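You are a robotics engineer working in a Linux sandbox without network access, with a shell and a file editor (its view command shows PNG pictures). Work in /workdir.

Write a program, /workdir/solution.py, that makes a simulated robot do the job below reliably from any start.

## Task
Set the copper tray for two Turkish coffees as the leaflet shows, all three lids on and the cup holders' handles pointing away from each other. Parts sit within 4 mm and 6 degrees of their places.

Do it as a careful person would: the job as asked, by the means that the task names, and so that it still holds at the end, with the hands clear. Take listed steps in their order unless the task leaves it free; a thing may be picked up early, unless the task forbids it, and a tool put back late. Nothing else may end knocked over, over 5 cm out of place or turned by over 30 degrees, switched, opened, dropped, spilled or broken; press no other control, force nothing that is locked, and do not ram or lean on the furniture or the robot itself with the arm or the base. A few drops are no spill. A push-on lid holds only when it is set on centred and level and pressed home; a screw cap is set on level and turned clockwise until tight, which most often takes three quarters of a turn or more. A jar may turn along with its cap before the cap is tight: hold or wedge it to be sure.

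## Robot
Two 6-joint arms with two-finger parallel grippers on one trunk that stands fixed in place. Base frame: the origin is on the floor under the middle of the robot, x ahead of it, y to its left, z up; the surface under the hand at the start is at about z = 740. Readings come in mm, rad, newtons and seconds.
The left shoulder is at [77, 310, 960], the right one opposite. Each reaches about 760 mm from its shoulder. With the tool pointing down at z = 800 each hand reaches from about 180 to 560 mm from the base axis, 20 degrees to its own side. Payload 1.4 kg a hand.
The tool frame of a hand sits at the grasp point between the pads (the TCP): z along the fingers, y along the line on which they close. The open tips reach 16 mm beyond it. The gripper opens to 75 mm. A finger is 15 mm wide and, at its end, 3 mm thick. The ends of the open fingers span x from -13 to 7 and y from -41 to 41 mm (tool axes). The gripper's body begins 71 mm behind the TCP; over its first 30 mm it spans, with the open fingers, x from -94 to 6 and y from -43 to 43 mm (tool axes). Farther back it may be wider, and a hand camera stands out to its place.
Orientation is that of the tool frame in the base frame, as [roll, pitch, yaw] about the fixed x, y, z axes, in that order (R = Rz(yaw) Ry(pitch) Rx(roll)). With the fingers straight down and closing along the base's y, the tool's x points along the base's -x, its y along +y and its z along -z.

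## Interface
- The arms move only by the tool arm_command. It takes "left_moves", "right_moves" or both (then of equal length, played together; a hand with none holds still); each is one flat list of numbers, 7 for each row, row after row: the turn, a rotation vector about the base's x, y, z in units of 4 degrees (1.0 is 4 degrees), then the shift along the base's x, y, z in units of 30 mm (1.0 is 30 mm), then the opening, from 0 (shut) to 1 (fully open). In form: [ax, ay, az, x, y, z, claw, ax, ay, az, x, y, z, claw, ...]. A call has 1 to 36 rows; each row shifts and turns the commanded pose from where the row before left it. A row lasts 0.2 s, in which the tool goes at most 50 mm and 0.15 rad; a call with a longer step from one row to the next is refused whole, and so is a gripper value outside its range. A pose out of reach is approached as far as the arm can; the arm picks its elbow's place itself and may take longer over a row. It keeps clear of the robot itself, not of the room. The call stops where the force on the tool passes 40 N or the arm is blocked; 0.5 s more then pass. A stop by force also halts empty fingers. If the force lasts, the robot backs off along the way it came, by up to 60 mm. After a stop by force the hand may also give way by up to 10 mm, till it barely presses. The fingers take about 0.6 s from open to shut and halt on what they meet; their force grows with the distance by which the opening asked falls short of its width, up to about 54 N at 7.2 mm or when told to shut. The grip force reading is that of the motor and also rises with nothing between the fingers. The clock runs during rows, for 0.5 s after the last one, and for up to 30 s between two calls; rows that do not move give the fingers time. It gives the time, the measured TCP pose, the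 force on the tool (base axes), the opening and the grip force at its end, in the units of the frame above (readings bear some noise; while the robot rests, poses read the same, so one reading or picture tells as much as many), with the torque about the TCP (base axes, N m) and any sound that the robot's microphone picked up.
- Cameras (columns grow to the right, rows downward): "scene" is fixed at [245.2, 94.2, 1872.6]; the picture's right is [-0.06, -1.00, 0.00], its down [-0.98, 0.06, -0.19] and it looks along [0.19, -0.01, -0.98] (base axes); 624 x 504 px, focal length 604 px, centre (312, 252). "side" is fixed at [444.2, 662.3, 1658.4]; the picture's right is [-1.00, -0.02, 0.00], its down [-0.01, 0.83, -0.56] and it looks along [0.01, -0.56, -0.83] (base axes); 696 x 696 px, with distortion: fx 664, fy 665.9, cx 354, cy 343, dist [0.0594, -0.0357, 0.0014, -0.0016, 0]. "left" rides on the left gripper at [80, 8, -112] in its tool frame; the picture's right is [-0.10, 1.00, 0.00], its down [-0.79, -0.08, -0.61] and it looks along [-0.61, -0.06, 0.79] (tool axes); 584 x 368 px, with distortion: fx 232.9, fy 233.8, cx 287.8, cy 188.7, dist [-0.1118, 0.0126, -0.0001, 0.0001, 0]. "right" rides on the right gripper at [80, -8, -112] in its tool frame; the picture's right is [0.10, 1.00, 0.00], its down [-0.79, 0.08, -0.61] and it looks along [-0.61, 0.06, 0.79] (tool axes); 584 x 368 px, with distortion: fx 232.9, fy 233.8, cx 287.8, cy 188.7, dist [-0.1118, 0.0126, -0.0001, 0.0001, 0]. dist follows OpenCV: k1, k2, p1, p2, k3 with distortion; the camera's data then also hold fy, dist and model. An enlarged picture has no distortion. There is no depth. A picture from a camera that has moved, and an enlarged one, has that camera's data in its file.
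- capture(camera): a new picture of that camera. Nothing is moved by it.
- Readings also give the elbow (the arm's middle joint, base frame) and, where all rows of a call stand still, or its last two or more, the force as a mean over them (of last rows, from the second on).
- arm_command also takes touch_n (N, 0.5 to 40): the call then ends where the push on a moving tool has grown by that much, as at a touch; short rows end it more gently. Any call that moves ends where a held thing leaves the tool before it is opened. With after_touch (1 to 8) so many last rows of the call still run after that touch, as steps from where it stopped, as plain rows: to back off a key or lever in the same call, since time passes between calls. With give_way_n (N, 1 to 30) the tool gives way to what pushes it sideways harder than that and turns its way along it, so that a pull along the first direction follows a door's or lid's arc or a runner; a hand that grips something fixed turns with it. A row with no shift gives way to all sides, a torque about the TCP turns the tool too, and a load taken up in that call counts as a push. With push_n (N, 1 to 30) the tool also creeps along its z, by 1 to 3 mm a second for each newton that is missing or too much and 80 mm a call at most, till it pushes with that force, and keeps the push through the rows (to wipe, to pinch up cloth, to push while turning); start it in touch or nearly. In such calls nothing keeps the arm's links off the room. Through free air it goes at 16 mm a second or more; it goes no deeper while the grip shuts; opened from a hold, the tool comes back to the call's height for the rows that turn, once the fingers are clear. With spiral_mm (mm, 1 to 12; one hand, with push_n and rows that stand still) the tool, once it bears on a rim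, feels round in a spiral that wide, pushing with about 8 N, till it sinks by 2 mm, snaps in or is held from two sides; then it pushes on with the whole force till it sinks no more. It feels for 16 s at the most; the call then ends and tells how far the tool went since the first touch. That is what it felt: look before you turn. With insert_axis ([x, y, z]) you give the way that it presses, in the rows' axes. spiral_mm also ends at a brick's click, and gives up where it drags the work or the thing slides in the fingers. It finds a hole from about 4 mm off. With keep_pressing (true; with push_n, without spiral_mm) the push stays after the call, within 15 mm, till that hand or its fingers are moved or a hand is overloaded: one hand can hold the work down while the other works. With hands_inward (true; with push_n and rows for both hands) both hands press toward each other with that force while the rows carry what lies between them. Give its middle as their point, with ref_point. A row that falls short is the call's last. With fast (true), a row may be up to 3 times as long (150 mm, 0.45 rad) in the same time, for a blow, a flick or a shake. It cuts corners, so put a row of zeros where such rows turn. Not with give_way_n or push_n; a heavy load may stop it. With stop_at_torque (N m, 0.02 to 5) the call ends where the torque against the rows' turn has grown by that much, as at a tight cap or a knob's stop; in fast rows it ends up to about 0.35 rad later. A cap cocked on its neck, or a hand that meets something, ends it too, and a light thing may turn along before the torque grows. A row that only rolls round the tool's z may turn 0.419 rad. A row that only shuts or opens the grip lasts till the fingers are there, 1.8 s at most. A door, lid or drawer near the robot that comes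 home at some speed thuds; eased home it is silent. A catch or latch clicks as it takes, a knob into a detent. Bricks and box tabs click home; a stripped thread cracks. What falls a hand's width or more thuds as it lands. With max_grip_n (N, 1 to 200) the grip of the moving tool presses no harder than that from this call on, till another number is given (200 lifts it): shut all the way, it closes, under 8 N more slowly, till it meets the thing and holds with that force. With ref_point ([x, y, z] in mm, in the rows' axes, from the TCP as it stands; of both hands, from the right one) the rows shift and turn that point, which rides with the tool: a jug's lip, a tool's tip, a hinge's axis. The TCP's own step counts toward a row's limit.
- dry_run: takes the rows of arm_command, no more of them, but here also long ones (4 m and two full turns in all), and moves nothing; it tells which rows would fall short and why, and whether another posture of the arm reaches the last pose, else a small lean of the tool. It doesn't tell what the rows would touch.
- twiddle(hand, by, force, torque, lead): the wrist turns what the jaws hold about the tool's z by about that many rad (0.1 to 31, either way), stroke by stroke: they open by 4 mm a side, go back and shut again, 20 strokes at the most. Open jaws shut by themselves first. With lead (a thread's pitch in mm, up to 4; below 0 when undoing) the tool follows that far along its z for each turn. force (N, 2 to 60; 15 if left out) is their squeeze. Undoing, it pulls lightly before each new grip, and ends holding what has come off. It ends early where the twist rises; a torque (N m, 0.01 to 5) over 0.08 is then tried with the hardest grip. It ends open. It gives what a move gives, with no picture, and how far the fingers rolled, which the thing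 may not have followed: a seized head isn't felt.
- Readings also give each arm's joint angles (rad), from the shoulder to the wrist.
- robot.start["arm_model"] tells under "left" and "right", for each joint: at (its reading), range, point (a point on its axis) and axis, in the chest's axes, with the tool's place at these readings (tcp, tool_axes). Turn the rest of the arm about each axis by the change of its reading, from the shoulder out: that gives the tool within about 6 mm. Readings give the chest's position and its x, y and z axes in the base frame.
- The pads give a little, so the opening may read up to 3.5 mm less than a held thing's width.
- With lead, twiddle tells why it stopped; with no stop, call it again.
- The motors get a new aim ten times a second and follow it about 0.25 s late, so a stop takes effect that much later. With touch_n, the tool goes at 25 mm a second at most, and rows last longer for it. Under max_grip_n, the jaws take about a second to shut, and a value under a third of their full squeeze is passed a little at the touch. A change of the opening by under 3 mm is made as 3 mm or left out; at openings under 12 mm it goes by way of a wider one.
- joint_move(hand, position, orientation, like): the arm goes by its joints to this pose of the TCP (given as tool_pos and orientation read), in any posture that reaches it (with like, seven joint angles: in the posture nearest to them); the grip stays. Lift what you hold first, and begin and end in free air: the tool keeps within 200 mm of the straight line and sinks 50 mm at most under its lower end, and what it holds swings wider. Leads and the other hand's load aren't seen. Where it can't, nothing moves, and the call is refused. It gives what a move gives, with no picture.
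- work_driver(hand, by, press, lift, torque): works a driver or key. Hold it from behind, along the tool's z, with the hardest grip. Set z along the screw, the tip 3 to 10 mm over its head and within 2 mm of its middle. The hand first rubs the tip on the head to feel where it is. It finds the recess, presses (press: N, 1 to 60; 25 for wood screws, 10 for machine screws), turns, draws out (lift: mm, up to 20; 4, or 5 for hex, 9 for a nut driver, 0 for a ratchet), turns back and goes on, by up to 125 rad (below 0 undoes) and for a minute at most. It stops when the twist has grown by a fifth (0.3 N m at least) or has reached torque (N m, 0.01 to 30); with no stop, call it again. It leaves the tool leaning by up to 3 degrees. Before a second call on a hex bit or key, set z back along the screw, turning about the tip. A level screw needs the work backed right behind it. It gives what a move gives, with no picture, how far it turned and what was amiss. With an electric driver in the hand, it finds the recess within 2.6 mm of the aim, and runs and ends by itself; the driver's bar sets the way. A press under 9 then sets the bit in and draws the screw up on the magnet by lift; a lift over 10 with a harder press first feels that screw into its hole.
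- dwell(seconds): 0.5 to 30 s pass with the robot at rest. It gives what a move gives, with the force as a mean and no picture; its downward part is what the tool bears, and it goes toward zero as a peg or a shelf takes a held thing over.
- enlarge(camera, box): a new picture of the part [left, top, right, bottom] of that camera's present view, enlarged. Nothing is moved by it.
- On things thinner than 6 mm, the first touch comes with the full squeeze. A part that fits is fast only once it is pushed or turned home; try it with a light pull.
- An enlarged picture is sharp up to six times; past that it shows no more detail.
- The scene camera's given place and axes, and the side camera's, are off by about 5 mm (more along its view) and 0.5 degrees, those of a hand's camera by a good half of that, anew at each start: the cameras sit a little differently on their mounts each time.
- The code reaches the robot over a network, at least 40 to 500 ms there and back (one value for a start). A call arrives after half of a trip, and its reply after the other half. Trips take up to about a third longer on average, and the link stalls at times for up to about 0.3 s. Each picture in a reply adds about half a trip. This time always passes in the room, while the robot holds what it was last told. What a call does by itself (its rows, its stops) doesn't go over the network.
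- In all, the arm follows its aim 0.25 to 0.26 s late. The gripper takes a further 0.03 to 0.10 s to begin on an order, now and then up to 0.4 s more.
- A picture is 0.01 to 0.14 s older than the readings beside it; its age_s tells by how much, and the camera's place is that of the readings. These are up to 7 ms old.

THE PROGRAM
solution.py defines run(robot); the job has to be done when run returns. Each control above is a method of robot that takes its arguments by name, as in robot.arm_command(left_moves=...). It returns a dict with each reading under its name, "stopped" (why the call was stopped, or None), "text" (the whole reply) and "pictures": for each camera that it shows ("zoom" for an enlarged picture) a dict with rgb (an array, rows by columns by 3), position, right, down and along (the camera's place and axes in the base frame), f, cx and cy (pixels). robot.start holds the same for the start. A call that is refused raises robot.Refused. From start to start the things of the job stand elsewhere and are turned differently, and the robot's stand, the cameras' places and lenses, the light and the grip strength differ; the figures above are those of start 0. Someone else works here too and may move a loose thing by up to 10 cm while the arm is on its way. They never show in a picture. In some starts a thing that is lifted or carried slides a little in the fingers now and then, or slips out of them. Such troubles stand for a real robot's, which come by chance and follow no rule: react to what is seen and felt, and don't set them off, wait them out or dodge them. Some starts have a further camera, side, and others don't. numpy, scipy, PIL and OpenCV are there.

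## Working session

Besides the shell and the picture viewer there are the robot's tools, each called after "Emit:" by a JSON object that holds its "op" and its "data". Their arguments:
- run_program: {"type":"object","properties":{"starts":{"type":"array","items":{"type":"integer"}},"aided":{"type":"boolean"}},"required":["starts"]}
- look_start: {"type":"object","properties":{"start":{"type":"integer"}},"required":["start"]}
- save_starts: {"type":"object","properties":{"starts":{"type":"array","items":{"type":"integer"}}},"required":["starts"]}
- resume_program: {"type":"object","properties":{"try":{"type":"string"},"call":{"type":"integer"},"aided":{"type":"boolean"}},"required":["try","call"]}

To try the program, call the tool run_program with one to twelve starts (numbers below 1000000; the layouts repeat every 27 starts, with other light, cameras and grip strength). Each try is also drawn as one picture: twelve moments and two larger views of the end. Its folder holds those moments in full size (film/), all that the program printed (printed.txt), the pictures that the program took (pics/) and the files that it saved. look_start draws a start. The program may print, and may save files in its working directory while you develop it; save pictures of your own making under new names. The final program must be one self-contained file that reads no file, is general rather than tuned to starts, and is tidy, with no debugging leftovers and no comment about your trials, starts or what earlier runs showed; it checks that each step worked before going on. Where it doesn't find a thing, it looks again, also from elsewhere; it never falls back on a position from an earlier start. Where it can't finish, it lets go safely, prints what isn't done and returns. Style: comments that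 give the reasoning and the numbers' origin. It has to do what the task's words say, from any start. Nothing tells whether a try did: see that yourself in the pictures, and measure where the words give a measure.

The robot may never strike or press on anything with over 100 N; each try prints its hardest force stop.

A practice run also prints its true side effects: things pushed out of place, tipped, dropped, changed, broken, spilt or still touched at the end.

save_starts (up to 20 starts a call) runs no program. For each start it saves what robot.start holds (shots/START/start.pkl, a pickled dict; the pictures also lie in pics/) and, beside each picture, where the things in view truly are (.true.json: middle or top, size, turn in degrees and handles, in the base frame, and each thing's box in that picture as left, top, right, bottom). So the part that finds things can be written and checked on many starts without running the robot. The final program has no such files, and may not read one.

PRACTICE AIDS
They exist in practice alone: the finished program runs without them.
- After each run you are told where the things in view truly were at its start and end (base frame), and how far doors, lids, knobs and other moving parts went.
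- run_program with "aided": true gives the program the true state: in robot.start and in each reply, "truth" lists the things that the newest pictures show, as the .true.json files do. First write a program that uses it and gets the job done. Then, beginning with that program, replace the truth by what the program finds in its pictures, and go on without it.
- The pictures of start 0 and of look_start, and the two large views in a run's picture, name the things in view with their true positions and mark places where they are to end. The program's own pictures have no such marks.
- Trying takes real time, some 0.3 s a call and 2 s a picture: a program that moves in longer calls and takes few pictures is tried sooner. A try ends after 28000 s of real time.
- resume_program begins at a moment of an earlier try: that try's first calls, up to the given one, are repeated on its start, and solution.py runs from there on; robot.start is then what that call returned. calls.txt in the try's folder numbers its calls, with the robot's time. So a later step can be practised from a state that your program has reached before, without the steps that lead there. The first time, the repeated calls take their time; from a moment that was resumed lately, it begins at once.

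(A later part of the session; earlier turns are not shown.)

```bash
cd /workdir && cat parts/p0_head.py parts/p1_shapes.py
```

```text
"""Sets the copper tray for two Turkish coffees, in the order of the leaflet.

Every part is a body of revolution with gold rims or a gold knob, so it is found by
laying the edges of its known shape onto the pictures.  The scene camera gives a map
of the table.  The hand's camera then sees the part, the fingers and the seat in one
picture, which takes the arm's own errors out of each grasp and each setting down.
Lengths are in mm, angles in rad unless a name or a comment says degrees.
"""
import math
from contextlib import suppress
from functools import cached_property, partial

import cv2
import numpy as np
from scipy.linalg import block_diag
from scipy.spatial.transform import Rotation

TABLE = 740.0            # height of the table top, from the robot's data sheet
BOARD = 8.0              # thickness of the two boards that the parts wait on
UP = np.array([0.0, 0.0, 1.0])


# ------------------------------------------------------------------ small geometry

def unit(v):
    v = np.asarray(v, float)
    return v / np.maximum(np.linalg.norm(v, axis=-1, keepdims=True), 1e-12)


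def turn(vector):
    """Rotation matrix of a rotation vector."""
    return cv2.Rodrigues(np.asarray(vector, float))[0]


def turn_of(matrix):
    """Rotation vector of a rotation matrix."""
    return Rotation.from_matrix(matrix).as_rotvec()


def about_z(angle):
    c, s = math.cos(angle), math.sin(angle)
    return np.array([[c, -s, 0.0], [s, c, 0.0], [0.0, 0.0, 1.0]])


def swing(a, b):
    """The least rotation that takes the unit vector a to b."""
    axis = np.cross(a, b)
    sine = np.linalg.norm(axis)
    if sine < 1e-9:
        axis = np.cross(a, [1.0, 0.0, 0.0] if abs(a[0]) < 0.9 else [0.0, 1.0, 0.0])
    return turn(unit(axis) * math.atan2(sine, np.dot(a, b)))


def degrees_between(a, b):
    return math.degrees(math.acos(np.clip(np.dot(a, b), -1.0, 1.0)))


def wrap(angle):
    return (angle + math.pi) % (2 * math.pi) - math.pi


def direction(azimuth, from_up):
    s = math.sin(from_up)
    return np.array([s * math.cos(azimuth), s * math.sin(azimuth), math.cos(from_up)])


class Pose:
    """A frame: origin p and axes R (as columns)."""

    def __init__(self, p=(0.0, 0.0, 0.0), R=np.eye(3)):
        self.p, self.R = np.array(p, float), np.array(R, float)

    def __mul__(self, other):
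        return Pose(self.p + self.R @ other.p, self.R @ other.R)

    def inverse(self):
        return Pose(-self.R.T @ self.p, self.R.T)

    def out(self, points):
        """Points of this frame, in the outer frame."""
        return np.asarray(points, float) @ self.R.T + self.p

    def into(self, points):
        """Points of the outer frame, in this frame."""
        return (np.asarray(points, float) - self.p) @ self.R

    def shifted(self, shift):
        return Pose(self.p + shift, self.R)

    def turned(self, R, pivot):
        return Pose(pivot + R @ (self.p - pivot), R @ self.R)

    @property
    def axis(self):
        return self.R[:, 2]

    @property
    def yaw(self):
        return math.atan2(self.R[1, 0], self.R[0, 0])


# ------------------------------------------------------------------ the parts' shapes
# All sizes were measured in enlarged pictures.  A part's frame has its origin in the
# middle of its foot and z along its axis; a holder's handle lies along +x.

PLAIN, WIRE, GOLD_EDGE = 0, 1, 2     # an edge of any colour, a gold tube, a knob's outline


def circle(radius, z, step, middle=(0.0, 0.0)):
    """Points, tangents and outward normals round a level circle."""
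    n = max(10, int(2 * math.pi * radius / step))
    a = (np.arange(n) + 0.5) * 2 * math.pi / n
    out = np.c_[np.cos(a), np.sin(a), np.zeros(n)]
    return out * radius + [*middle, z], np.c_[-out[:, 1], out[:, 0], np.zeros(n)], out


def along_line(corners, step):
    """Evenly spaced points and tangents along a polygon line."""
    corners = np.asarray(corners, float)
    s = np.r_[0, np.cumsum(np.linalg.norm(np.diff(corners, axis=0), axis=1))]
    n = max(1, int(round(s[-1] / step)))
    at = (np.arange(n) + 0.5) * s[-1] / n
    k = np.searchsorted(s, at) - 1
    tangents = unit(corners[k + 1] - corners[k])
    return corners[k] + tangents * (at - s[k])[:, None], tangents


def edge_rows(points, tangents, normals, kind, width):
    """Edge samples as rows: point, tangent, outward normal, kind, half width."""
    n = len(points)
    return np.c_[points, tangents, normals, np.full(n, kind), np.full(n, width)]


class Shape:
    """A body of revolution.

    outline: (r, z) from the middle of the foot outward and up;  hollow: (r, z) of the
    inside, from the rim down;  wires: (r, z, tube radius) of gold rings;  creases:
    (r, z) of other circles that show;  knob: height from which the outline is gold;
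    rests: the tilts of its axis (degrees) at which a long side of its convex hull is level.
    """

    def __init__(self, name, outline, rests, hollow=(), wires=(), creases=(), knob=None,
                 handle=None, clear=False):
        self.name, self.wires, self.creases = name, wires, creases
        self.knob, self.handle, self.clear = knob, handle, clear
        self.outline, self.rests = np.array(outline, float), np.radians(rests)
        self.radius = max([self.outline[:, 0].max()] + [r + t for r, _, t in wires])
        self.height = max([self.outline[:, 1].max()] + [z + t for _, z, t in wires])
        self.foot = self.outline[1, 0]
        self.middle = np.array([0.0, 0.0, self.height / 2])
        self.bound = math.hypot(self.radius, self.height / 2)
        # Signed distance to the material over (r, z), in cells of a quarter mm.
        cut = np.array(list(outline) + list(hollow), float)
        solid = np.zeros((4 * 200, 4 * 120), np.uint8)
        cv2.fillPoly(solid, [np.round((cut + [0, 60]) * 4).astype(np.int32)], 1)
        for r, z, t in wires:
            cv2.circle(solid, (round(r * 4), round((z + 60) * 4)), round(t * 4), 1, -1)
        self.field = (cv2.distanceTransform(1 - solid, cv2.DIST_L2, 5)
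                      - cv2.distanceTransform(solid, cv2.DIST_L2, 5)) / 4

    def drop(self, R):
        """How far the lowest point lies under the origin when the part has the axes R."""
        return float(np.max(self.outline @ [math.hypot(R[0, 2], R[1, 2]), -R[2, 2]]))

    def resting(self, xy, height, azimuth=0.0, tilt=0.0):
        """The pose with the middle over xy, the lowest point at that height, and the axis
        tilted toward the azimuth."""
        R = about_z(azimuth) @ turn([0, tilt, 0])
        return Pose([*(np.asarray(xy)[:2] - (R @ self.middle)[:2]), height + self.drop(R)], R)

    def hull_points(self):
        """Points all round the outside, for the test of what a held part would touch."""
        return np.vstack([circle(r, z, 12.0)[0] for r, z in along_line(self.outline, 10.0)[0]]
                         + [circle(*self.outline[self.outline[:, 0].argmax()], 8.0)[0], circle(self.foot, 0, 8.0)[0]]
                         + ([self.handle] if self.handle else []))

    def distance(self, points, with_handle=True):
        """Distance of points (own frame) from the body, negative inside it."""
        r = np.hypot(points[..., 0], points[..., 1])
        rows = np.clip((points[..., 2] + 60) * 4 + 0.5, 0, 799).astype(np.intp)
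        d = self.field[rows, np.minimum(r * 4 + 0.5, 479).astype(np.intp)]
        return np.minimum(d, handle_distance(points)) if self.handle and with_handle else d

    def hides(self, points, eye):
        """Which of the points (own frame) the body hides from the eye."""
        hidden = np.zeros(len(points), bool)
        rays, lengths = unit(eye - points), np.linalg.norm(eye - points, axis=1)
        nearest = np.sum((self.middle - points) * rays, axis=1)
        miss = np.linalg.norm(points + rays * nearest[:, None] - self.middle, axis=1)
        near = (miss < self.bound) & (nearest > -self.bound) & (nearest < lengths)
        if near.any() and not (self.clear and unit(eye)[2] > -0.6):      # a glass's thick foot lets little through
            s = nearest[near, None] + np.arange(-self.bound, self.bound, 1.0)
            d = self.distance(points[near, None] + rays[near, None] * s[..., None], with_handle=False)
            hidden[near] = ((d < -0.6) & (s > 1.0)).any(axis=1)
        return hidden

    def edges(self, eye, step, with_handle=True):
        """The edges as seen from the eye (own frame), hidden ones included."""
        rows = [edge_rows(*circle(r, z, step), WIRE, t) for r, z, t in self.wires]
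        rows += [edge_rows(*circle(r, z, step), PLAIN, 0) for r, z in self.creases]
        if self.clear and unit(eye)[2] < -0.6:     # from the foot, a glass's rim shows only as its outline
            rows = [edge_rows(*circle(*self.outline[-1], step), PLAIN, 0)]
        if self.handle is not None and with_handle:
            points, tangents = along_line(self.handle, step / 2)
            rows.append(edge_rows(points, tangents, 0 * points, WIRE, HANDLE_TUBE))
        line = self.outline
        runs = unit(np.diff(line, axis=0))
        normals = np.c_[runs[:, 1], -runs[:, 0]]
        far, azimuth = max(math.hypot(eye[0], eye[1]), 1e-6), math.atan2(eye[1], eye[0])
        for k, (nr, nz) in enumerate(normals):
            gold = self.knob is not None and line[k, 1] >= self.knob
            kind, spacing = (GOLD_EDGE, step / 2.5) if gold else (PLAIN, step)
            # A cone shows its outline along the two lines where the rays graze it.
            if abs(nr) > 1e-3 and np.linalg.norm(line[k + 1] - line[k]) > 0.4 * spacing:
                r, z = along_line(line[k:k + 2], spacing)[0].T
                cosine = (r - nz * (eye[2] - z) / nr) / far
                seen = np.abs(cosine) < 1
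                off = np.arccos(cosine[seen])
                a = azimuth + np.r_[off, -off]
                out = np.c_[np.cos(a), np.sin(a), 0 * a]
                r, z = np.tile(r[seen], 2)[:, None], np.tile(z[seen], 2)[:, None]
                rows.append(edge_rows(out * r + UP * z, out * runs[k, 0] + UP * runs[k, 1],
                                      out * nr + UP * nz, kind, 0))
            # A convex corner shows where only one of its two faces looks at the eye.
            if k and runs[k - 1, 0] * runs[k, 1] - runs[k - 1, 1] * runs[k, 0] > 0:
                points, tangents, out = circle(*line[k], spacing)
                below, above = out * normals[k - 1, 0] + UP * normals[k - 1, 1], out * nr + UP * nz
                a = np.sum(below * (eye - points), axis=1)[:, None]
                b = np.sum(above * (eye - points), axis=1)[:, None]
                seen = (a * b < 0)[:, 0]
                rows.append(edge_rows(points[seen], tangents[seen],
                                      unit(below * np.abs(b) + above * np.abs(a))[seen], kind, 0))
        return np.vstack(rows)


HANDLE_TUBE = 2.0
HANDLE = [(x, 0, z) for x, z in [(27.8, 38.0), (37.4, 39.1), (40.3, 38.1), (42.7, 35.2),
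                                 (43.1, 29.4), (40.9, 25.5), (37.9, 24.4), (26.8, 23.7)]]


def handle_distance(points):
    """Distance from a holder's handle, which counts as a disc 19 mm across."""
    disc = np.maximum(np.hypot(points[..., 0] - 35.5, points[..., 2] - 31.5) - 7.5, 0)
    return np.hypot(disc, points[..., 1]) - HANDLE_TUBE


def with_knob(dome, top):
    """A lid's outline: both domes carry the same knob, 19 mm high on its neck."""
    return dome + [(2.6, top - 19.2), (2.5, top - 15.9), (5.55, top - 12.9), (5.8, top - 6.6), (0, top)]


SAUCER = Shape('saucer', [(0, 0), (25, 0), (24.6, 4.3), (44.3, 13.2)], (0, 180),
               hollow=[(44.4, 14.5), (19, 7.7), (18, 3.8), (0, 3.8)],
               wires=[(44.8, 14.7, 1.0)], creases=[(18.9, 7.7)])
HOLDER = Shape('holder', [(0, 0), (16.6, 0), (16.7, 3.5), (7.5, 9), (15.5, 11.5), (23.8, 22.5), (26, 41)], (0, 72, 180),
               hollow=[(22.9, 41.5), (20.5, 23), (14, 13.8), (0, 13.8)],
               wires=[(26.05, 42.1, 1.0), (24.1, 23.2, 0.7)], creases=[(16.75, 3.65), (14.0, 13.8)], handle=HANDLE)
CUP = Shape('cup', [(0, 0), (12.6, 0), (18, 5.6), (20.5, 11.5), (22.2, 19.5), (24.1, 33.9), (25.2, 44)],
            (0, 46, 80, 180), hollow=[(21.4, 44.3), (19.5, 21), (15.5, 6), (15.2, 3), (0, 3)],
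            wires=[(24.3, 44.8, 1.0)], creases=[(15.2, 3.0)])
GLASS = Shape('glass', [(0, 0), (18.7, 0), (22.7, 71)], (0, 87, 180), hollow=[(20.5, 71), (17, 7), (0, 7)],
              wires=[(21.7, 71.7, 1.0), (22.15, 60.15, 0.5)], clear=True)
BOWL = Shape('bowl', [(0, 0), (21.7, 0), (22.1, 2.7), (7, 8.5), (6.9, 16.5), (27.6, 26.7), (29.6, 43)], (0, 78, 180),
             hollow=[(26, 43), (25, 28), (0, 28)], wires=[(29.4, 43.3, 1.0)])
CUP_LID = Shape('cup lid', with_knob([(0, 0), (20.7, 0), (21, 5.2), (25, 5.2), (25.7, 6.4), (24.1, 13.8),
                                      (22.1, 16.3), (11.5, 21.9)], 45.4), (0, 95, 126), knob=26)
BOWL_LID = Shape('bowl lid', with_knob([(0, 0), (25.7, 0), (25.7, 4.8), (29, 4.8), (30.2, 6.5), (28.6, 17.7),
                                        (26.5, 21.4), (17, 27.3)], 56.5), (0, 95, 126), knob=37)


class TrayShape:
    """The tray: x along its length, +y toward the glasses, origin on the table."""

    name, clear = 'tray', True
    half, corner, height, floor = np.array([149.8, 102.4]), 34.5, 13.7, 3.8
    middle = np.array([0.0, 0.0, 5.0])
    bound = 175.0
    # Middle and radius of the raised gold rings that take the feet.
    rings = {'bowl': (0.0, 35.9, 25.2),
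             'glass-': (-82.0, 57.9, 22.15), 'glass+': (82.0, 57.9, 22.15),
             'saucer-': (-88.0, -38.1, 28.15), 'saucer+': (88.0, -38.1, 28.15)}
    ring_z, ring_tube = 4.2, 1.5

    def edges(self, eye, step, with_handle=True):
        rows = [edge_rows(*circle(r, self.ring_z, step, (x, y)), WIRE, self.ring_tube)
                for x, y, r in self.rings.values()]
        # The rolled rim is a tube of 2 mm radius; only its outer side is a sure edge.
        line = []
        for k, signs in enumerate([(1, 1), (-1, 1), (-1, -1), (1, -1), (1, 1)]):
            for a in (k + np.linspace(0, 1, 7)[:1 if k == 4 else 7]) * math.pi / 2:
                xy = signs * (self.half - self.corner) + (self.corner - 2) * np.array([math.cos(a), math.sin(a)])
                line.append([*xy, self.height - 2])
        points, tangents = along_line(line, 3 * step)
        outward = np.cross(tangents, UP)
        free = np.sum(outward * unit(eye - points), axis=1) < 0.15       # no wall shows below it
        return np.vstack(rows + [edge_rows(points, tangents, outward, PLAIN, 2.0)[free]])

    def hides(self, points, eye):
        return np.zeros(len(points), bool)

    def outside(self, points):
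        """How far points (own frame) are outside the rim, seen from above."""
        d = np.abs(points[..., :2]) - (self.half - self.corner)
        return np.linalg.norm(np.maximum(d, 0), axis=-1) + np.minimum(d.max(axis=-1), 0) - self.corner

    def distance(self, points):
        """Distance from the floor, or from the rim, which is 8 mm wide with its slope."""
        outside = self.outside(points)
        floor = np.where(outside < 0, points[..., 2] - self.floor, np.inf)
        return np.minimum(floor, np.hypot(np.maximum(np.abs(outside + 4) - 4, 0),
                                          np.maximum(points[..., 2] - self.height, 0)))


TRAY = TrayShape()


class HandShape:
    """The gripper in its tool frame, as its own and the other hand's camera show it.  A finger
    is a wedge: straight at x = 7, with a flat pad 12.5 mm wide at the tip."""

    name, tip, middle = 'hand', 14.2, np.zeros(3)
    heights = [-71, -55, -50, -40, -27, -13.5, tip]
    far_side = [-94, -94, -85, -60, -38, -27.2, -6]
    thickness = [26, 25, 23, 18.5, 13, 7.1, 2.3]

    def __init__(self, gap):
        self.gap = gap

    def edges(self, eye, step, with_handle=True):
        """The outline of the open fingers: the pad's tip and far side, and the finger's back."""
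        rows = []
        for line, normal in (([(-37.4, 0, -27), (-6, 0, self.tip), (6.5, 0, self.tip)], (0, -1, 0)),
                             ([(6.9, 2.3, 13.5), (6.9, 7.1, -13.5), (6.9, 19, -42)], (0, 1, 0)),
                             ([(6.5, 0, self.tip), (6.5, 2, self.tip)], (0, 0, 1))):
            for mirror in ([1, 1, 1], [1, -1, 1]):
                points, tangents = along_line((np.array(line) + [0, self.gap / 2, 0]) * mirror,
                                              step / 4 if normal[2] else step)
                rows.append(edge_rows(points, tangents, 0 * points + np.multiply(normal, mirror), PLAIN, 0))
        return np.vstack(rows)

    def hides(self, points, eye):
        rays = points - eye
        first = (8 - eye[0]) / np.minimum(rays[:, 0], -1e-6)
        last = np.minimum.reduce([np.ones(len(rays)), (self.tip + 1 - eye[2]) / np.maximum(rays[:, 2], 1e-6),
                                  (-95 - eye[0]) / np.minimum(rays[:, 0], -1e-6)])
        s = first[:, None] + (last - first)[:, None] * np.linspace(0, 1, 30)
        x, y, z = np.moveaxis(eye + rays[:, None] * s[..., None], 2, 0)
        y = np.abs(y) - self.gap / 2
        finger = ((y > -0.8) & (y < np.interp(z, self.heights, self.thickness) + 1.5)
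                  & (x > np.interp(z, self.heights, self.far_side) - 1.5))
        return (first < last) & (finger | ((z < -58) & (y < 30))).any(axis=1)

    def balls(self, camera):
        """Rows of x, y, z, radius that cover the hand.  Away from the tips the radii hold a
        margin, since an error of the hand's tilt counts more there."""
        rows = []
        for z in (self.tip + 1, 8, 0, -9, -19, -30, -42, -55, -70):
            far, thick = np.interp(z, self.heights, self.far_side), np.interp(z, self.heights, self.thickness)
            margin = max(0.0, -z / 14)
            for x in np.linspace(far, 7, 2 + int((7 - far) / (9 + 2 * margin))):
                rows += [(x, sign * (self.gap / 2 + y), z, margin) for sign in (1, -1) for y in (0, thick)]
        rows += [(x, y, -86, 21) for x in (-79, -56, -32, -9) for y in (-29, 0, 29)]
        rows += [(-44, 0, z, 48) for z in (-125, -166)]
        rows += [(*(camera * [k, 1, 1] + [4, 0, -4]), 14 if k < 1 else 25) for k in (0.25, 0.5, 0.75, 1)]
        return np.array(rows, float)


# A part in plain view scores 0.5 to 0.95, in the sun's glare 0.4; its outline on a bare place stays under 0.35.
FOUND, FAINT = 0.45, 0.35


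class Thing:
    """A shape at a pose."""

    def __init__(self, shape, pose):
        self.shape, self.pose = shape, pose
        self.score = self.gold = self.seen = 0       # how well it showed in the last fit
        self.flat = False                            # known to stand level on a known height
        self.doubted = False                         # a hand's camera has missed it at this pose

    @property
    def middle(self):
        return self.pose.out(self.shape.middle)

    @property
    def tilt(self):
        return degrees_between(self.pose.axis, UP)

    @property
    def lying(self):
        return self.tilt > 45

    @property
    def lowest(self):
        return self.pose.p[2] - self.shape.drop(self.pose.R)

    def settle(self, height, within):
        """Lays the part on a level at that height, if it is within so many degrees of a way to rest
        there.  A lying holder may be propped up by its handle."""
        tilt, (x, y, _) = math.radians(self.tilt), self.pose.axis
        rest = min(self.shape.rests, key=lambda rest: abs(rest - tilt))
        self.flat = abs(rest - tilt) < math.radians(within) and not (self.shape.handle and self.lying)
        if self.flat:
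            self.pose = self.pose.turned(swing(self.pose.axis, direction(math.atan2(y, x), rest)), self.middle)
            self.pose.p[2] = height + self.shape.drop(self.pose.R)

    def hides(self, points, eye):
        return self.shape.hides(self.pose.into(points), self.pose.into(eye))

    def edges(self, eye, step, screens=(), with_handle=True, handle_only=False):
        """The edges that the eye sees, in the base frame; screens may hide some."""
        rows = self.shape.edges(self.pose.into(eye), step, with_handle)
        if handle_only:
            rows = rows[rows[:, 10] == HANDLE_TUBE]
        rows[:, 0:3] = self.pose.out(rows[:, 0:3])
        rows[:, 3:6] = rows[:, 3:6] @ self.pose.R.T
        rows[:, 6:9] = rows[:, 6:9] @ self.pose.R.T
        rows = rows[np.abs(np.sum(rows[:, 3:6] * unit(eye - rows[:, :3]), axis=1)) < 0.97]
        for screen in [s for s in screens if s is not self] + [self] * isinstance(self.shape, Shape):
            lifted = rows[:, :3] + 0.3 * rows[:, 6:9] + unit(eye - rows[:, :3]) * rows[:, 10:11] / 2
            rows = rows[~screen.hides(lifted, eye)]
        return rows
```

```bash
cd /workdir && cat parts/p7_job.py
```

```text
# ------------------------------------------------------------------ the job

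class Seat:
    """A place of the leaflet: on a ring of the tray, or on the part of another seat."""

    def __init__(self, table, shape, ring, below=None):
        self.table, self.shape, self.ring, self.below = table, shape, ring, below
        self.height = SITS_ON[shape][1] if below else TRAY.floor
        self.part = None

    @property
    def base(self):
        return self.below.part if self.below else self.table.tray

    @property
    def under(self):
        """The parts that bear this seat's, from the top down."""
        return [self.below.part] + self.below.under if self.below else []

    @property
    def centre(self):
        return self.table.tray.pose.out([*TRAY.rings[self.ring][:2], 0])

    @property
    def pose(self):
        """The holders' handles point along the tray, away from its middle."""
        p = (self.base.pose.p if self.below else self.centre) + self.height * UP
        return Pose(p, about_z(self.table.tray.pose.yaw + math.pi * (TRAY.rings[self.ring][0] < 0)))

    def play(self, level, yaw=0.01):
        """The covariance of each part under the seat against what it stands on.  A cup is all but fast in
        its holder; half hidden by its lid, it would else be drawn to the holder's rim."""
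        return {part: spread_of(level / 3 if part.shape is CUP else level, 0.01, 0.01, yaw) for part in self.under}

    def errors(self, part):
        """How far the part is from sitting here: mm aside of its base or of the ring, and degrees of its handle."""
        twist = math.degrees(wrap(part.pose.yaw - self.pose.yaw)) if part.shape is HOLDER else 0.0
        return max(np.linalg.norm((part.middle - p)[:2]) for p in (self.pose.p, self.centre)), abs(twist)

    def blocked_by(self, part):
        return self.shape.distance(self.pose.into(part.pose.out(part.shape.hull_points()))).min() < 3


def leaflet_steps(table):
    """The seats of the leaflet's steps 2 to 8; the tray of step 1 lies ready."""
    bowl = [Seat(table, BOWL, 'bowl')]
    saucers = [Seat(table, SAUCER, 'saucer' + end) for end in '-+']

    def onto(seats, shape):
        return [Seat(table, shape, seat.ring, seat) for seat in seats]
    holders = onto(saucers, HOLDER)
    cups = onto(holders, CUP)
    return [bowl, onto(bowl, BOWL_LID), [Seat(table, GLASS, 'glass' + end) for end in '-+'],
            saucers, holders, cups, onto(cups, CUP_LID)]


def unsure(part, level):
    """The covariance of a part that is known to about so many mm."""
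    return spread_of(level, 0.01, 0.01, 1.5 * level) if part.flat else spread_of(level, level, 1.5 * level, 1.5 * level)


GRIP_FORCE = 20.0        # ample for parts of 100 g at most, and far from what would crack porcelain
TRIES = 25               # of mishaps, after which the job is given up
MOVES = 45               # twelve are needed when nothing has to be set down on the way


class Job:
    def __init__(self, robot):
        self.robot, self.table, self.steps = robot, None, []
        self.arms = [Arm(robot, 1), Arm(robot, -1)]
        self.scene = View(robot.start['pictures']['scene'])
        self.stale = True              # the map has to be made anew before the next move
        self.mishaps = 0               # since a part was last set on its seat
        self.revised = False           # the last grasp was called off at a close look; the next one won't be
        self.moves = 0

    @property
    def seats(self):
        return [seat for step in self.steps for seat in step]

    @property
    def riders(self):
        return [seat.part for seat in self.seats if seat.part]

    @property
    def loose_parts(self):
        return [part for part in self.table.parts if part not in self.riders]

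    @property
    def enough(self):
        """The score at which a hand's picture shows a part.  After a mishap the map is fresh, so less will do."""
        return FAINT + 0.02 if self.mishaps else FOUND

    # -------------------------------------------------------------- going about

    def travel(self, arm, goal):
        for other in self.arms:
            if other is not arm:
                self.park(other)
        arm.follow(way_to(self.table, arm, goal))

    def park(self, arm):
        """Beside the table, where the arm hides nothing from the scene camera."""
        if not arm.parked:
            arm.follow(way_to(self.table, arm, Pose([150, 560 * arm.side, 1000], lean(1.2 * arm.side, 0))))
            arm.anchor()
            arm.parked = True

    # -------------------------------------------------------------- looking from above

    def survey(self):
        """Finds the tray and all the parts with the scene camera, and what it misses with the hands'."""
        for arm in self.arms:
            self.park(arm)
        w, h = (self.scene.size // 3).tolist()
        view = View(stitched([self.robot.enlarge(camera='scene', box=[i * w, j * h, i * w + w, j * h + h])
                              ['pictures']['zoom'] for i in range(3) for j in range(3)]))
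        first = self.table is None
        if first:
            tray = find_tray(view)
            self.table = Table(Ground(view, tray), tray)
            self.steps = leaflet_steps(self.table)
        else:
            self.follow_tray(view)
            self.table.ground = Ground(view, self.table.tray)
            self.table.replace([part for part in self.loose_parts if part.doubted and self.table.on_tray(part.middle)],
                               view, self.closer)
            self.table.search_stacks(self.closer, 20)
            self.check_seats()
            self.check_loose_parts()
        for manner in MANNERS if self.mishaps else (STANDING, LYING):      # the slow search is for what has fallen
            self.table.search(view, self.closer, manner)
        if first or any(seat.shape in self.table.missing() for seat in self.open_seats()):
            for arm in self.arms:
                self.scout(arm)
        if self.mishaps > 1 and self.table.missing():
            for arm in self.arms:
                self.park(arm)
            self.table.search_stacks(self.closer, 0)
        if not self.table.missing():
            self.table.past = view, [part.middle for part in self.table.parts]
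        self.stale = False

    def closer(self, point, half=70):
        return enlarged(self.robot, 'scene', self.scene, point, half)

    def inspect(self):
        """Checks a finished step from above, with the arms out of the way."""
        for arm in self.arms:
            self.park(arm)
        self.follow_tray(self.closer(self.table.tray.middle, 190))
        self.check_seats()

    def follow_tray(self, view):
        """Fits the tray, and looks for it anew if it has been moved.  What stands on it goes along."""
        table, tray = self.table, Thing(TRAY, self.table.tray.pose)
        for anew in (False, True):
            if anew:
                tray = find_tray(view, like=table.tray)
            screens = [Thing(part.shape, tray.pose * table.tray.pose.inverse() * part.pose) for part in self.riders]
            fit([view], [tray], [loose(tray, 3, 0.01, 0.01, 1)], [6, 4, 2.5, 1.5], screens)
            if tray.score > FOUND:
                for part in self.riders:
                    part.pose = tray.pose * table.tray.pose.inverse() * part.pose
                table.tray.pose = tray.pose
                return
        raise Trouble('the tray is not found')

    def check_seats(self):
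        """Frees the seats whose parts are off, and those that rest on them."""
        for ring in TRAY.rings:
            stack, borne = [seat for seat in self.seats if seat.ring == ring and seat.part], False
            view = stack and self.closer(stack[-1].part.middle)
            for seat in stack[::-1]:
                # What bears a well seated part is in its place, but a holder may still be turned.
                if borne and seat.shape is not HOLDER or self.sits(seat, view, borne):
                    borne = True
                else:
                    for upper in stack[stack.index(seat):]:
                        upper.part = None
                    borne = False

    def check_loose_parts(self):
        """Forgets the parts that are no longer where they were."""
        table = self.table
        for part in self.loose_parts:
            zoom = self.closer(part.middle)
            if zoom.shows(part.middle, 40)[0]:
                if table.on_tray(part.middle):     # it may stand on another part, so its height is kept
                    fit([zoom], [part], [loose(part, 3, 0.3, 3, 5)], [5, 3, 1.5], table.parts)
                else:
                    table.rest(zoom, part, table.parts)
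                if part.score < FOUND and (part.seen > 25 or not table.on_tray(part.middle)):
                    table.parts.remove(part)
            elif part.doubted:
                table.parts.remove(part)

    def sits(self, seat, view, covered):
        """Whether the view shows the seat's part well seated.  From above, only a lid tells its tilt,
        by its knob; other parts that are not down in their places show it by standing aside."""
        part, known, lid = seat.part, seat.part.pose, seat.shape.knob is not None
        spread = spread_of(0.3 if covered else 2, 0.01, 4 if lid else 0.01, 4)
        for _ in range(2):
            fit([view], [part], [Freedom([part], part.middle, spread)], [5, 3, 2, 1.5], self.table.parts, step=2.0)
            if not (seat.shape is HOLDER and turn_to_handle(view, part, self.table.parts)):
                break
        aside, twist = seat.errors(part)
        part.flat = part.score > 0.3 and aside < 3.4 and twist < 5 and part.tilt < 4.5
        if part.flat:
            part.pose = Pose([*part.pose.p[:2], known.p[2]], about_z(part.pose.yaw))
        return part.flat

    # -------------------------------------------------------------- looking with a hand

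    def scout(self, arm):
        """Looks for missing parts over the arm's half of the table, from the outer side inward."""
        table = self.table
        for bearing in np.radians([25, -15, -55]) * arm.side:
            if not table.missing():
                return
            self.align(arm)
            p = shoulder(arm.side) + 270 * direction(bearing, math.pi / 2)
            self.travel(arm, Pose([*p[:2], 950], lean(bearing, -0.15)))
            ahead = np.array([*p[:2], TABLE]) + 150 * direction(bearing, math.pi / 2)
            self.look(arm, ahead, {}, astray=40)
            wide = arm.views(ahead, 75)[1]
            for manner in MANNERS if self.mishaps > 1 else (STANDING, LYING):
                table.search(wide, lambda point: enlarged(self.robot, arm.name, wide, point, 70), manner, [arm.hand])

    def align(self, arm):
        """Before its first grasp an arm looks at its own fingers, and at the tray from two sides."""
        if arm.aligned:
            return
        toward = self.table.tray.middle - shoulder(arm.side)
        bearing = math.atan2(toward[1], toward[0])
        arm.opening = OPEN
        for reach, twist, tilt, height in ((340, 0.0, 0.0, 940), (430, -0.7 * arm.side, 0.3, 900)):
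            p = shoulder(arm.side) + reach * direction(bearing - 0.25 * twist, math.pi / 2)
            self.travel(arm, Pose([*p[:2], height], lean(bearing + twist, tilt)))
            arm.calibrated = arm.calibrated or arm.calibrate()
            if not self.look(arm, self.table.tray.middle, {}, astray=50):
                raise Trouble("the hand's camera doesn't find the tray")
        arm.aligned = True

    def look(self, arm, point, targets, astray=0):
        """Fits all that the hand's camera sees near the point.  That tells where the tool truly is,
        how it holds its load, and where the targets are: things, each with its covariance.
        The picture may be astray mm off the map."""
        views = arm.views(point, 75)
        agreed = self.match(arm, views, point, targets, astray) or self.match(arm, views, point, targets, astray + 15)
        for thing in {*targets, arm.held} - {None, self.table.tray, *self.riders}:
            # It may have been mapped from afar, or have slid in the fingers; then one rim can pass for another.
            held, screens = thing is arm.held, [arm.hand] + self.table.parts
            poor = thing.score < FOUND + 0.25 * (held or thing.lying)
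            moved = poor and seek(views[0], thing, screens, held and arm.tool)
            if thing.shape is HOLDER and thing.score > FOUND and turn_to_handle(views[0], thing, screens) or moved:
                if held:
                    arm.grip = arm.tool.inverse() * thing.pose
                agreed = self.match(arm, views, point, targets, 0)
        return agreed

    def match(self, arm, views, point, targets, astray):
        table, hand, load = self.table, arm.hand, [arm.held] if arm.held else []
        arm.update()
        for view in views:
            view.pose = arm.tool * arm.mount
        near = [thing for thing in table.things if thing not in load and (
            thing in targets or max(np.linalg.norm(thing.middle - point) - 170 - 2 * astray,
                                    np.linalg.norm(thing.middle - views[0].pose.p) - 360 - astray) < thing.shape.bound)]
        group, before = [table.tray] + self.riders, {thing: thing.pose for thing in table.things}
        eye = arm.freedom([hand] + views + load)
        freedoms = [eye, Freedom(group, table.tray.middle, spread_of(1.5, 0.01, 0.01, 0.3))]
        for thing in near + load:
            if thing in load:                      # if it slides, it slides down
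                freedoms.append(Freedom(load, arm.tool.p, targets.get(thing, spread_of(0.6, 2, 2.5, 2.5))))
            elif thing in targets and thing is not table.tray:
                borne = [seat.part for seat in self.seats if seat.part and thing in seat.under]
                freedoms.append(Freedom([thing] + borne, thing.middle, targets[thing]))
            elif thing not in group:
                freedoms.append(Freedom([thing], thing.middle, unsure(thing, 2)))
        screens = [hand] + near + load
        if astray and near:
            turn_onto(eye, views[1], near, screens, astray)
        doubt = max(math.sqrt(np.trace(f.covariance[:3, :3]) / 3 + 100 ** 2 * f.covariance[3, 3] * (f is eye))
                    for f in freedoms)
        fit(views, near + load, freedoms, np.geomspace(np.clip(2.5 * doubt, 4, 10), 1.5, 5), screens)
        if load and arm.held.score > self.enough:
            arm.grip = hand.pose.inverse() * arm.held.pose
        agreed = sum((thing.score - FAINT) * thing.seen for thing in near) > -5
        for thing, pose in before.items():
            if not (agreed and (thing in targets or thing in group)):
                thing.pose = pose
        arm.update()
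        if agreed:
            arm.learn(eye)
            for thing in near:                     # each is doubted once; the scene camera has the last word
< truncated lines 299-304 >
...-------------------------------------------------------------- choosing what to do

    def choose(self, seats):
        """The next move of a step, and its seat.  Each of two like parts goes to the seat that
        suits both best.  What is in the way is put aside first."""
        shape = seats[0].shape
        parts = [part for part in self.loose_parts if part.shape is shape]
        for seat in seats:
            for part in sorted(self.loose_parts, key=lambda part: -part.middle[2]):
                if seat.blocked_by(part):
                    if part.shape is not shape:
                        return self.aside(part), None
                    parts, seats = [part], [seat]
        if not parts:
            raise Trouble(f'no {shape.name} is found')
        for relays in (False, True):
            moves = {(part, seat): first_move(self.table, self.arms, part, seat.pose, relays)
                     for part in parts for seat in seats}
            pairs = min((list(zip(parts, order)) for order in (seats, seats[::-1])),
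                        key=lambda pairs: sum(min(moves[pair].cost, 99) for pair in pairs))
            part, seat = min(pairs, key=lambda pair: moves[pair].cost)
            if moves[part, seat].cost < RELAY + 2:
                break
        if self.topmost(part) is not part:
            return self.aside(part), None
        if np.isfinite(moves[part, seat].cost):
            return moves[part, seat], seat
        near = sorted(self.loose_parts, key=lambda other: np.linalg.norm(other.middle - part.middle))[1:5]
        for others in [[other] for other in near] + [near]:
            if others and np.isfinite(first_move(self.table.without(others), self.arms, part, seat.pose).cost):
                return self.aside(others[0]), None
        raise Trouble(f'no grasp takes the {shape.name} to its place')

    def topmost(self, part):
        """The highest of the parts that stand in or on this one, or itself."""
        return max((other for other in self.loose_parts
                    if np.linalg.norm((other.middle - part.middle)[:2]) < part.shape.radius - 5),
                   key=lambda other: other.middle[2])

    def aside(self, part):
        move = first_move(self.table, self.arms, self.topmost(part), None)
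        if not np.isfinite(move.cost):
            raise Trouble(f'a {move.part.shape.name} is in the way and cannot be moved')
        return move

    # -------------------------------------------------------------- taking and setting down

    def take(self, move):
        """Picks the part up, unless it turns out to stand so that another grasp has to be chosen."""
        table, arm, part, hold = self.table, move.arm, move.part, HOLDS[move.part.shape]
        shy = 3.0 * (part.shape is CUP and table.on_tray(part.middle))      # or its holder may come along

        def over(distance):
            pose = part.pose * move.stance.open * move.grip
            return pose.shifted(distance * away(part.shape, pose.R) + shy * UP)

        def find(level):
            if not self.look(arm, part.middle, {part: unsure(part, level)}) or part.score < self.enough or self.stale:
                part.doubted = True
                if part.score < self.enough and not table.on_tray(part.middle):
                    table.parts.remove(part)       # from close by it may turn out to lie otherwise
                    table.identify(arm.views(part.middle, 75)[0], part.middle, [arm.hand] + table.parts)
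                raise Trouble(f'the {part.shape.name} or a thing near it is not where it was')
        arm.opening, arm.busy_with = opening_for(part.shape, part.pose), part.shape
        self.travel(arm, over(HOVER))
        find(4)
        cost = grasp_costs(table, arm, part, part.pose, [move.grip], arm.opening, [move.stance]).item()
        self.revised = not self.revised and math.isinf(cost)
        if self.revised:
            arm.busy_with = None
            return
        arm.line(over(20), 12)
        find(2)
        arm.line(over(0), 7)
        find(1.5)
        arm.trim(arm.tool.p, over(0).p)
        for _ in range(3):
            if abs(over(0).p[2] - arm.tool.p[2]) > 1.5:
                arm.line(Pose(over(0).p, arm.tool.R), 4)
                arm.trim(arm.tool.p, over(0).p)
        grip, held_at = arm.tool.inverse() * part.pose, part.pose * move.stance.shut * move.grip
        arm.fingers(0, max_grip_n=GRIP_FORCE)
        if not hold.fits(arm.gap):
            raise Trouble(f'the fingers closed to {arm.gap:.0f} mm on the {part.shape.name}')
        if part.shape is SAUCER:                           # the pinch turns its wall between the pads
            grip = Pose(move.grip.inverse().p + [grip.p[0] - (move.stance.open * move.grip).inverse().p[0], 0, 0],
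                        move.grip.R.T)
        grip.p[1] = move.grip.inverse().p[1]               # the fingers draw it to their middle
        arm.source = arm.tool, part.lowest
        arm.held, arm.grip, part.flat = part, grip, False
        arm.line(held_at.shifted((15 + hold.entry) * UP), 8)
        self.look(arm, part.middle, {part: spread_of(2.5 if part.shape is SAUCER else 1.2, 2.5, 5, 5)})
        if part.score < self.enough:
            raise Trouble(f'the {part.shape.name} does not sit in the fingers as it should')

    def stance_for(self, arm, place, stances=None):
        """The cost of the best stance for letting the load go at that place, and that stance."""
        part = arm.held
        stances = stances or (TURNS[:1] if part.shape is HOLDER else stances_of(part.shape))
        costs = grasp_costs(self.table, arm, part, place, [arm.grip.inverse()], HOLDS[part.shape].narrow, stances)[0]
        return costs.min(), stances[costs.argmin()]

    def put(self, arm, seat, relay=None):
        """Sets the load on its seat, or down on the table at the relay pose."""
        part, hold = arm.held, HOLDS[arm.held.shape]
        cost, stance = self.stance_for(arm, relay or seat.pose)
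        if not np.isfinite(cost):
            raise Trouble(f'the {part.shape.name} cannot be set down as it is held')
        planned, axes = arm.grip, ((relay or seat.pose) * stance.shut).R @ arm.grip.R.T
        # A tipped saucer goes down 4 mm short, so that the far edge of its foot lands well inside
        # the ring, and is then slid on to its place.
        ahead = -((relay or seat.pose) * stance.shut).R[:, 1] * [1, 1, 0] * (stance.slant > 0 and not relay)

        def place(on=-4.0):
            return ((relay or seat.pose) * stance.shut).shifted(on * ahead)

        def over(height):
            """The tool's pose that has the load so high over its place.  A round part may have any turn."""
            goal, R = place(), axes @ arm.grip.R
            if part.shape is not HOLDER:
                goal = Pose(goal.p, swing(R[:, 2], goal.axis) @ R)
            return arm.within_reach(goal.shifted(height * UP) * arm.grip.inverse(), goal.p + height * UP)

        def off(on=-4.0):
            miss = place(on).p - part.pose.p
            return np.linalg.norm(miss[:2]), -miss[2], math.degrees(np.linalg.norm(turn_of(over(0).R @ arm.tool.R.T)))

        def look(base=0.2):
            targets = {} if relay else seat.play(base)
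            seen = self.look(arm, part.middle if relay else (part.pose.p + place().p) / 2 + 10 * UP, targets)
            if not relay and (not seen or part.score < FAINT):
                raise Trouble(f'the {part.shape.name} or its place is not seen')
            if (degrees_between(arm.grip.axis, planned.axis) > 6
                    and not np.isfinite(self.stance_for(arm, relay or seat.pose, [stance])[0])):
                raise Trouble(f'the {part.shape.name} has swung too far in the fingers')
        self.travel(arm, over(hold.entry + 30))
        look(base=1.5)
        for attempt in range(4):
            arm.line(over(hold.entry), 8)
            for _ in range(3):
                look(base=0.5 if attempt else 0.2)
                aside, above, askew = off()
                if aside < (4 if relay else 1.5 if ahead.any() else 1) and (relay or askew < 1.5):
                    break
                if above < hold.entry - 3 or askew > 1.5 or aside > 4:
                    arm.line(over(hold.entry), 8)
                arm.trim(part.pose.p, place().p, over(0).R)
            # The aim lies 3 mm too deep, which the soft arm turns into a push of a newton or two.
            arm.line(arm.tool.shifted(place().p - part.pose.p - 3 * UP), 5, learn=False)
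            if ahead.any():
                arm.line(arm.tool.shifted(place(0).p - part.pose.p - 2 * UP), 2, learn=False)
            look()
            if ahead.any() and off(0)[0] > 1.2:
                arm.trim(part.pose.p, place(0).p)
                look()
            aside, above, askew = off(0)
            # The steeper the camera looks down, the less it tells of heights.
            down = above < 1.8 + 2 * unit(part.middle - (arm.tool * arm.mount).p)[2] ** 2
            if down and (relay or aside < 2.2 and askew < 3):
                break
        else:
            if max(above, aside) > 7 and not relay:
                raise Trouble(f'the {part.shape.name} does not go down into its place')
        # The plays of a stack may add up to more than is allowed, so each part draws it back to the middle.
        for _ in range(3 if down and not relay and seat.below else 0):
            if np.linalg.norm((seat.centre - part.pose.p)[:2]) > 1.2:
                arm.trim(part.pose.p, seat.centre)
                look(base=1.0)
        self.let_go(arm, stance)
        self.look(arm, part.middle, {part: spread_of(2, 1.5, 3, 3)} | ({} if relay else seat.play(0.7, 1)))
        goal = relay or seat.pose
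        if part.score > FAINT and abs(part.pose.p[2] - goal.p[2]) < 7:
            part.settle(goal.p[2] - part.shape.drop(goal.R), 10 if relay else 3.6)
        arm.line(arm.tool.shifted(25 * away(part.shape, arm.tool.R)), 12)
        arm.busy_with = None
        if not self.look(arm, part.middle, {part: unsure(part, 1.5)}) or part.score < FAINT:
            part.doubted = True
            raise Trouble(f'the {part.shape.name} is not where it was set down')
        if not relay:
            aside, twist = seat.errors(part)
            part.doubted = not (part.flat and aside < 3.8 and twist < 4)
            if part.doubted:
                raise Trouble(f'the {part.shape.name} does not sit well')
            seat.part, self.mishaps = part, 0
            for each in self.arms:
                each.failures.clear()

    @staticmethod
    def let_go(arm, stance):
        """Opens the fingers and draws them back.  A saucer's rim rides down on the lower finger."""
        part, grip, arm.held = arm.held, arm.grip, None
        arm.fingers(HOLDS[part.shape].narrow)
        if stance.slant:
            part.pose = part.pose * stance.shut.inverse()
            arm.line(part.pose * stance.open * grip.inverse(), 4, learn=False)
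        arm.line(arm.tool.shifted(20 * away(part.shape, arm.tool.R)), 7, learn=False)

    # -------------------------------------------------------------- the whole of it

    def unload(self, arm):
        """Sets the load on a free place.  If that fails, it goes back with the hand as it was at the grasp."""
        part, (tool, ground) = arm.held, arm.source
        arm.line(arm.tool.shifted(10 * UP), 8, learn=False)
        places = [pose * stance.open for pose in relay_poses(self.table, part)
                  for stance in (TURNS[::6] if part.shape is HOLDER else TURNS[:1])]
        costs = [self.stance_for(arm, pose)[0] + np.linalg.norm(pose.p - arm.tool.p) / 200 for pose in places]
        if self.mishaps < 4 and np.isfinite(costs).any():
            self.put(arm, None, places[np.argmin(costs)])
        else:
            tool = tool.shifted(max(0, ground - Thing(part.shape, tool * arm.grip).lowest) * UP)
            self.travel(arm, tool.shifted(30 * UP))
            arm.line(tool, 5, learn=False)
            self.let_go(arm, TURNS[0])

    def free_hands(self):
        """After a mishap: sets down what is still held, and draws the hands back."""
        for arm in self.arms:
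            if arm.held:
                arm.fingers(0)
                if HOLDS[arm.held.shape].fits(arm.gap):
                    self.unload(arm)
                else:                                      # it has slipped out, and may lie anywhere
                    self.table.parts.remove(arm.held)
                    arm.held = None
            if arm.busy_with:
                arm.fingers(HOLDS[arm.busy_with].narrow)
                arm.line(arm.tool.shifted(40 * away(arm.busy_with, arm.tool.R)), 10, learn=False)
                arm.busy_with = None

    def open_seats(self):
        """The empty seats of the first step that isn't done."""
        return next((seats for step in self.steps if (seats := [seat for seat in step if not seat.part])), [])

    def work(self):
        """Goes on till a look from above finds every part on its seat."""
        while self.moves < MOVES:
            if self.stale:
                self.survey()
            seats = self.open_seats()
            if not seats:
                return
            move, seat = self.choose(seats)
            if not move.arm.aligned:
                self.align(move.arm)
                continue
            self.moves += 1
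            self.take(move)
            if move.arm.held:
                self.put(move.arm, seat, move.relay)
            if all(seat.part for seat in seats) and not self.stale:
                self.inspect()

    def start_over(self):
        """Draws the lessons from a mishap, and tells whether another try is worth while."""
        self.stale = True
        self.mishaps += 1
        for arm in self.arms:
            if self.mishaps > 1 and arm.busy_with:
                arm.failures.append(arm.tool)
            if self.mishaps % 3 == 0:              # the arm's idea of its own place may be at fault
                arm.forget()
        if self.table and self.mishaps == 5:       # or a part was mistaken from the first
            self.table.past = None
        return self.mishaps < 9

    def give_up(self):
        """Leaves nothing in the hands, and the hands clear of the table."""
        for action in (self.free_hands, *(partial(self.park, arm) for arm in self.arms)):
            with suppress(Trouble, self.robot.Refused):
                action()


def run(robot):
    job = Job(robot)
    for _ in range(TRIES):
        try:
            job.free_hands()
            job.work()
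            break
        except (Trouble, robot.Refused) as trouble:
            print('Trouble:', trouble)
            if not job.start_over():
                break
    job.give_up()
    undone = [seat.shape.name for seat in job.seats if not seat.part]
    if undone or not job.seats:
        print('Not done: ' + (', '.join(undone) or 'everything, as the tray was not found'))
    else:
        print('Done: the tray is set.')
```

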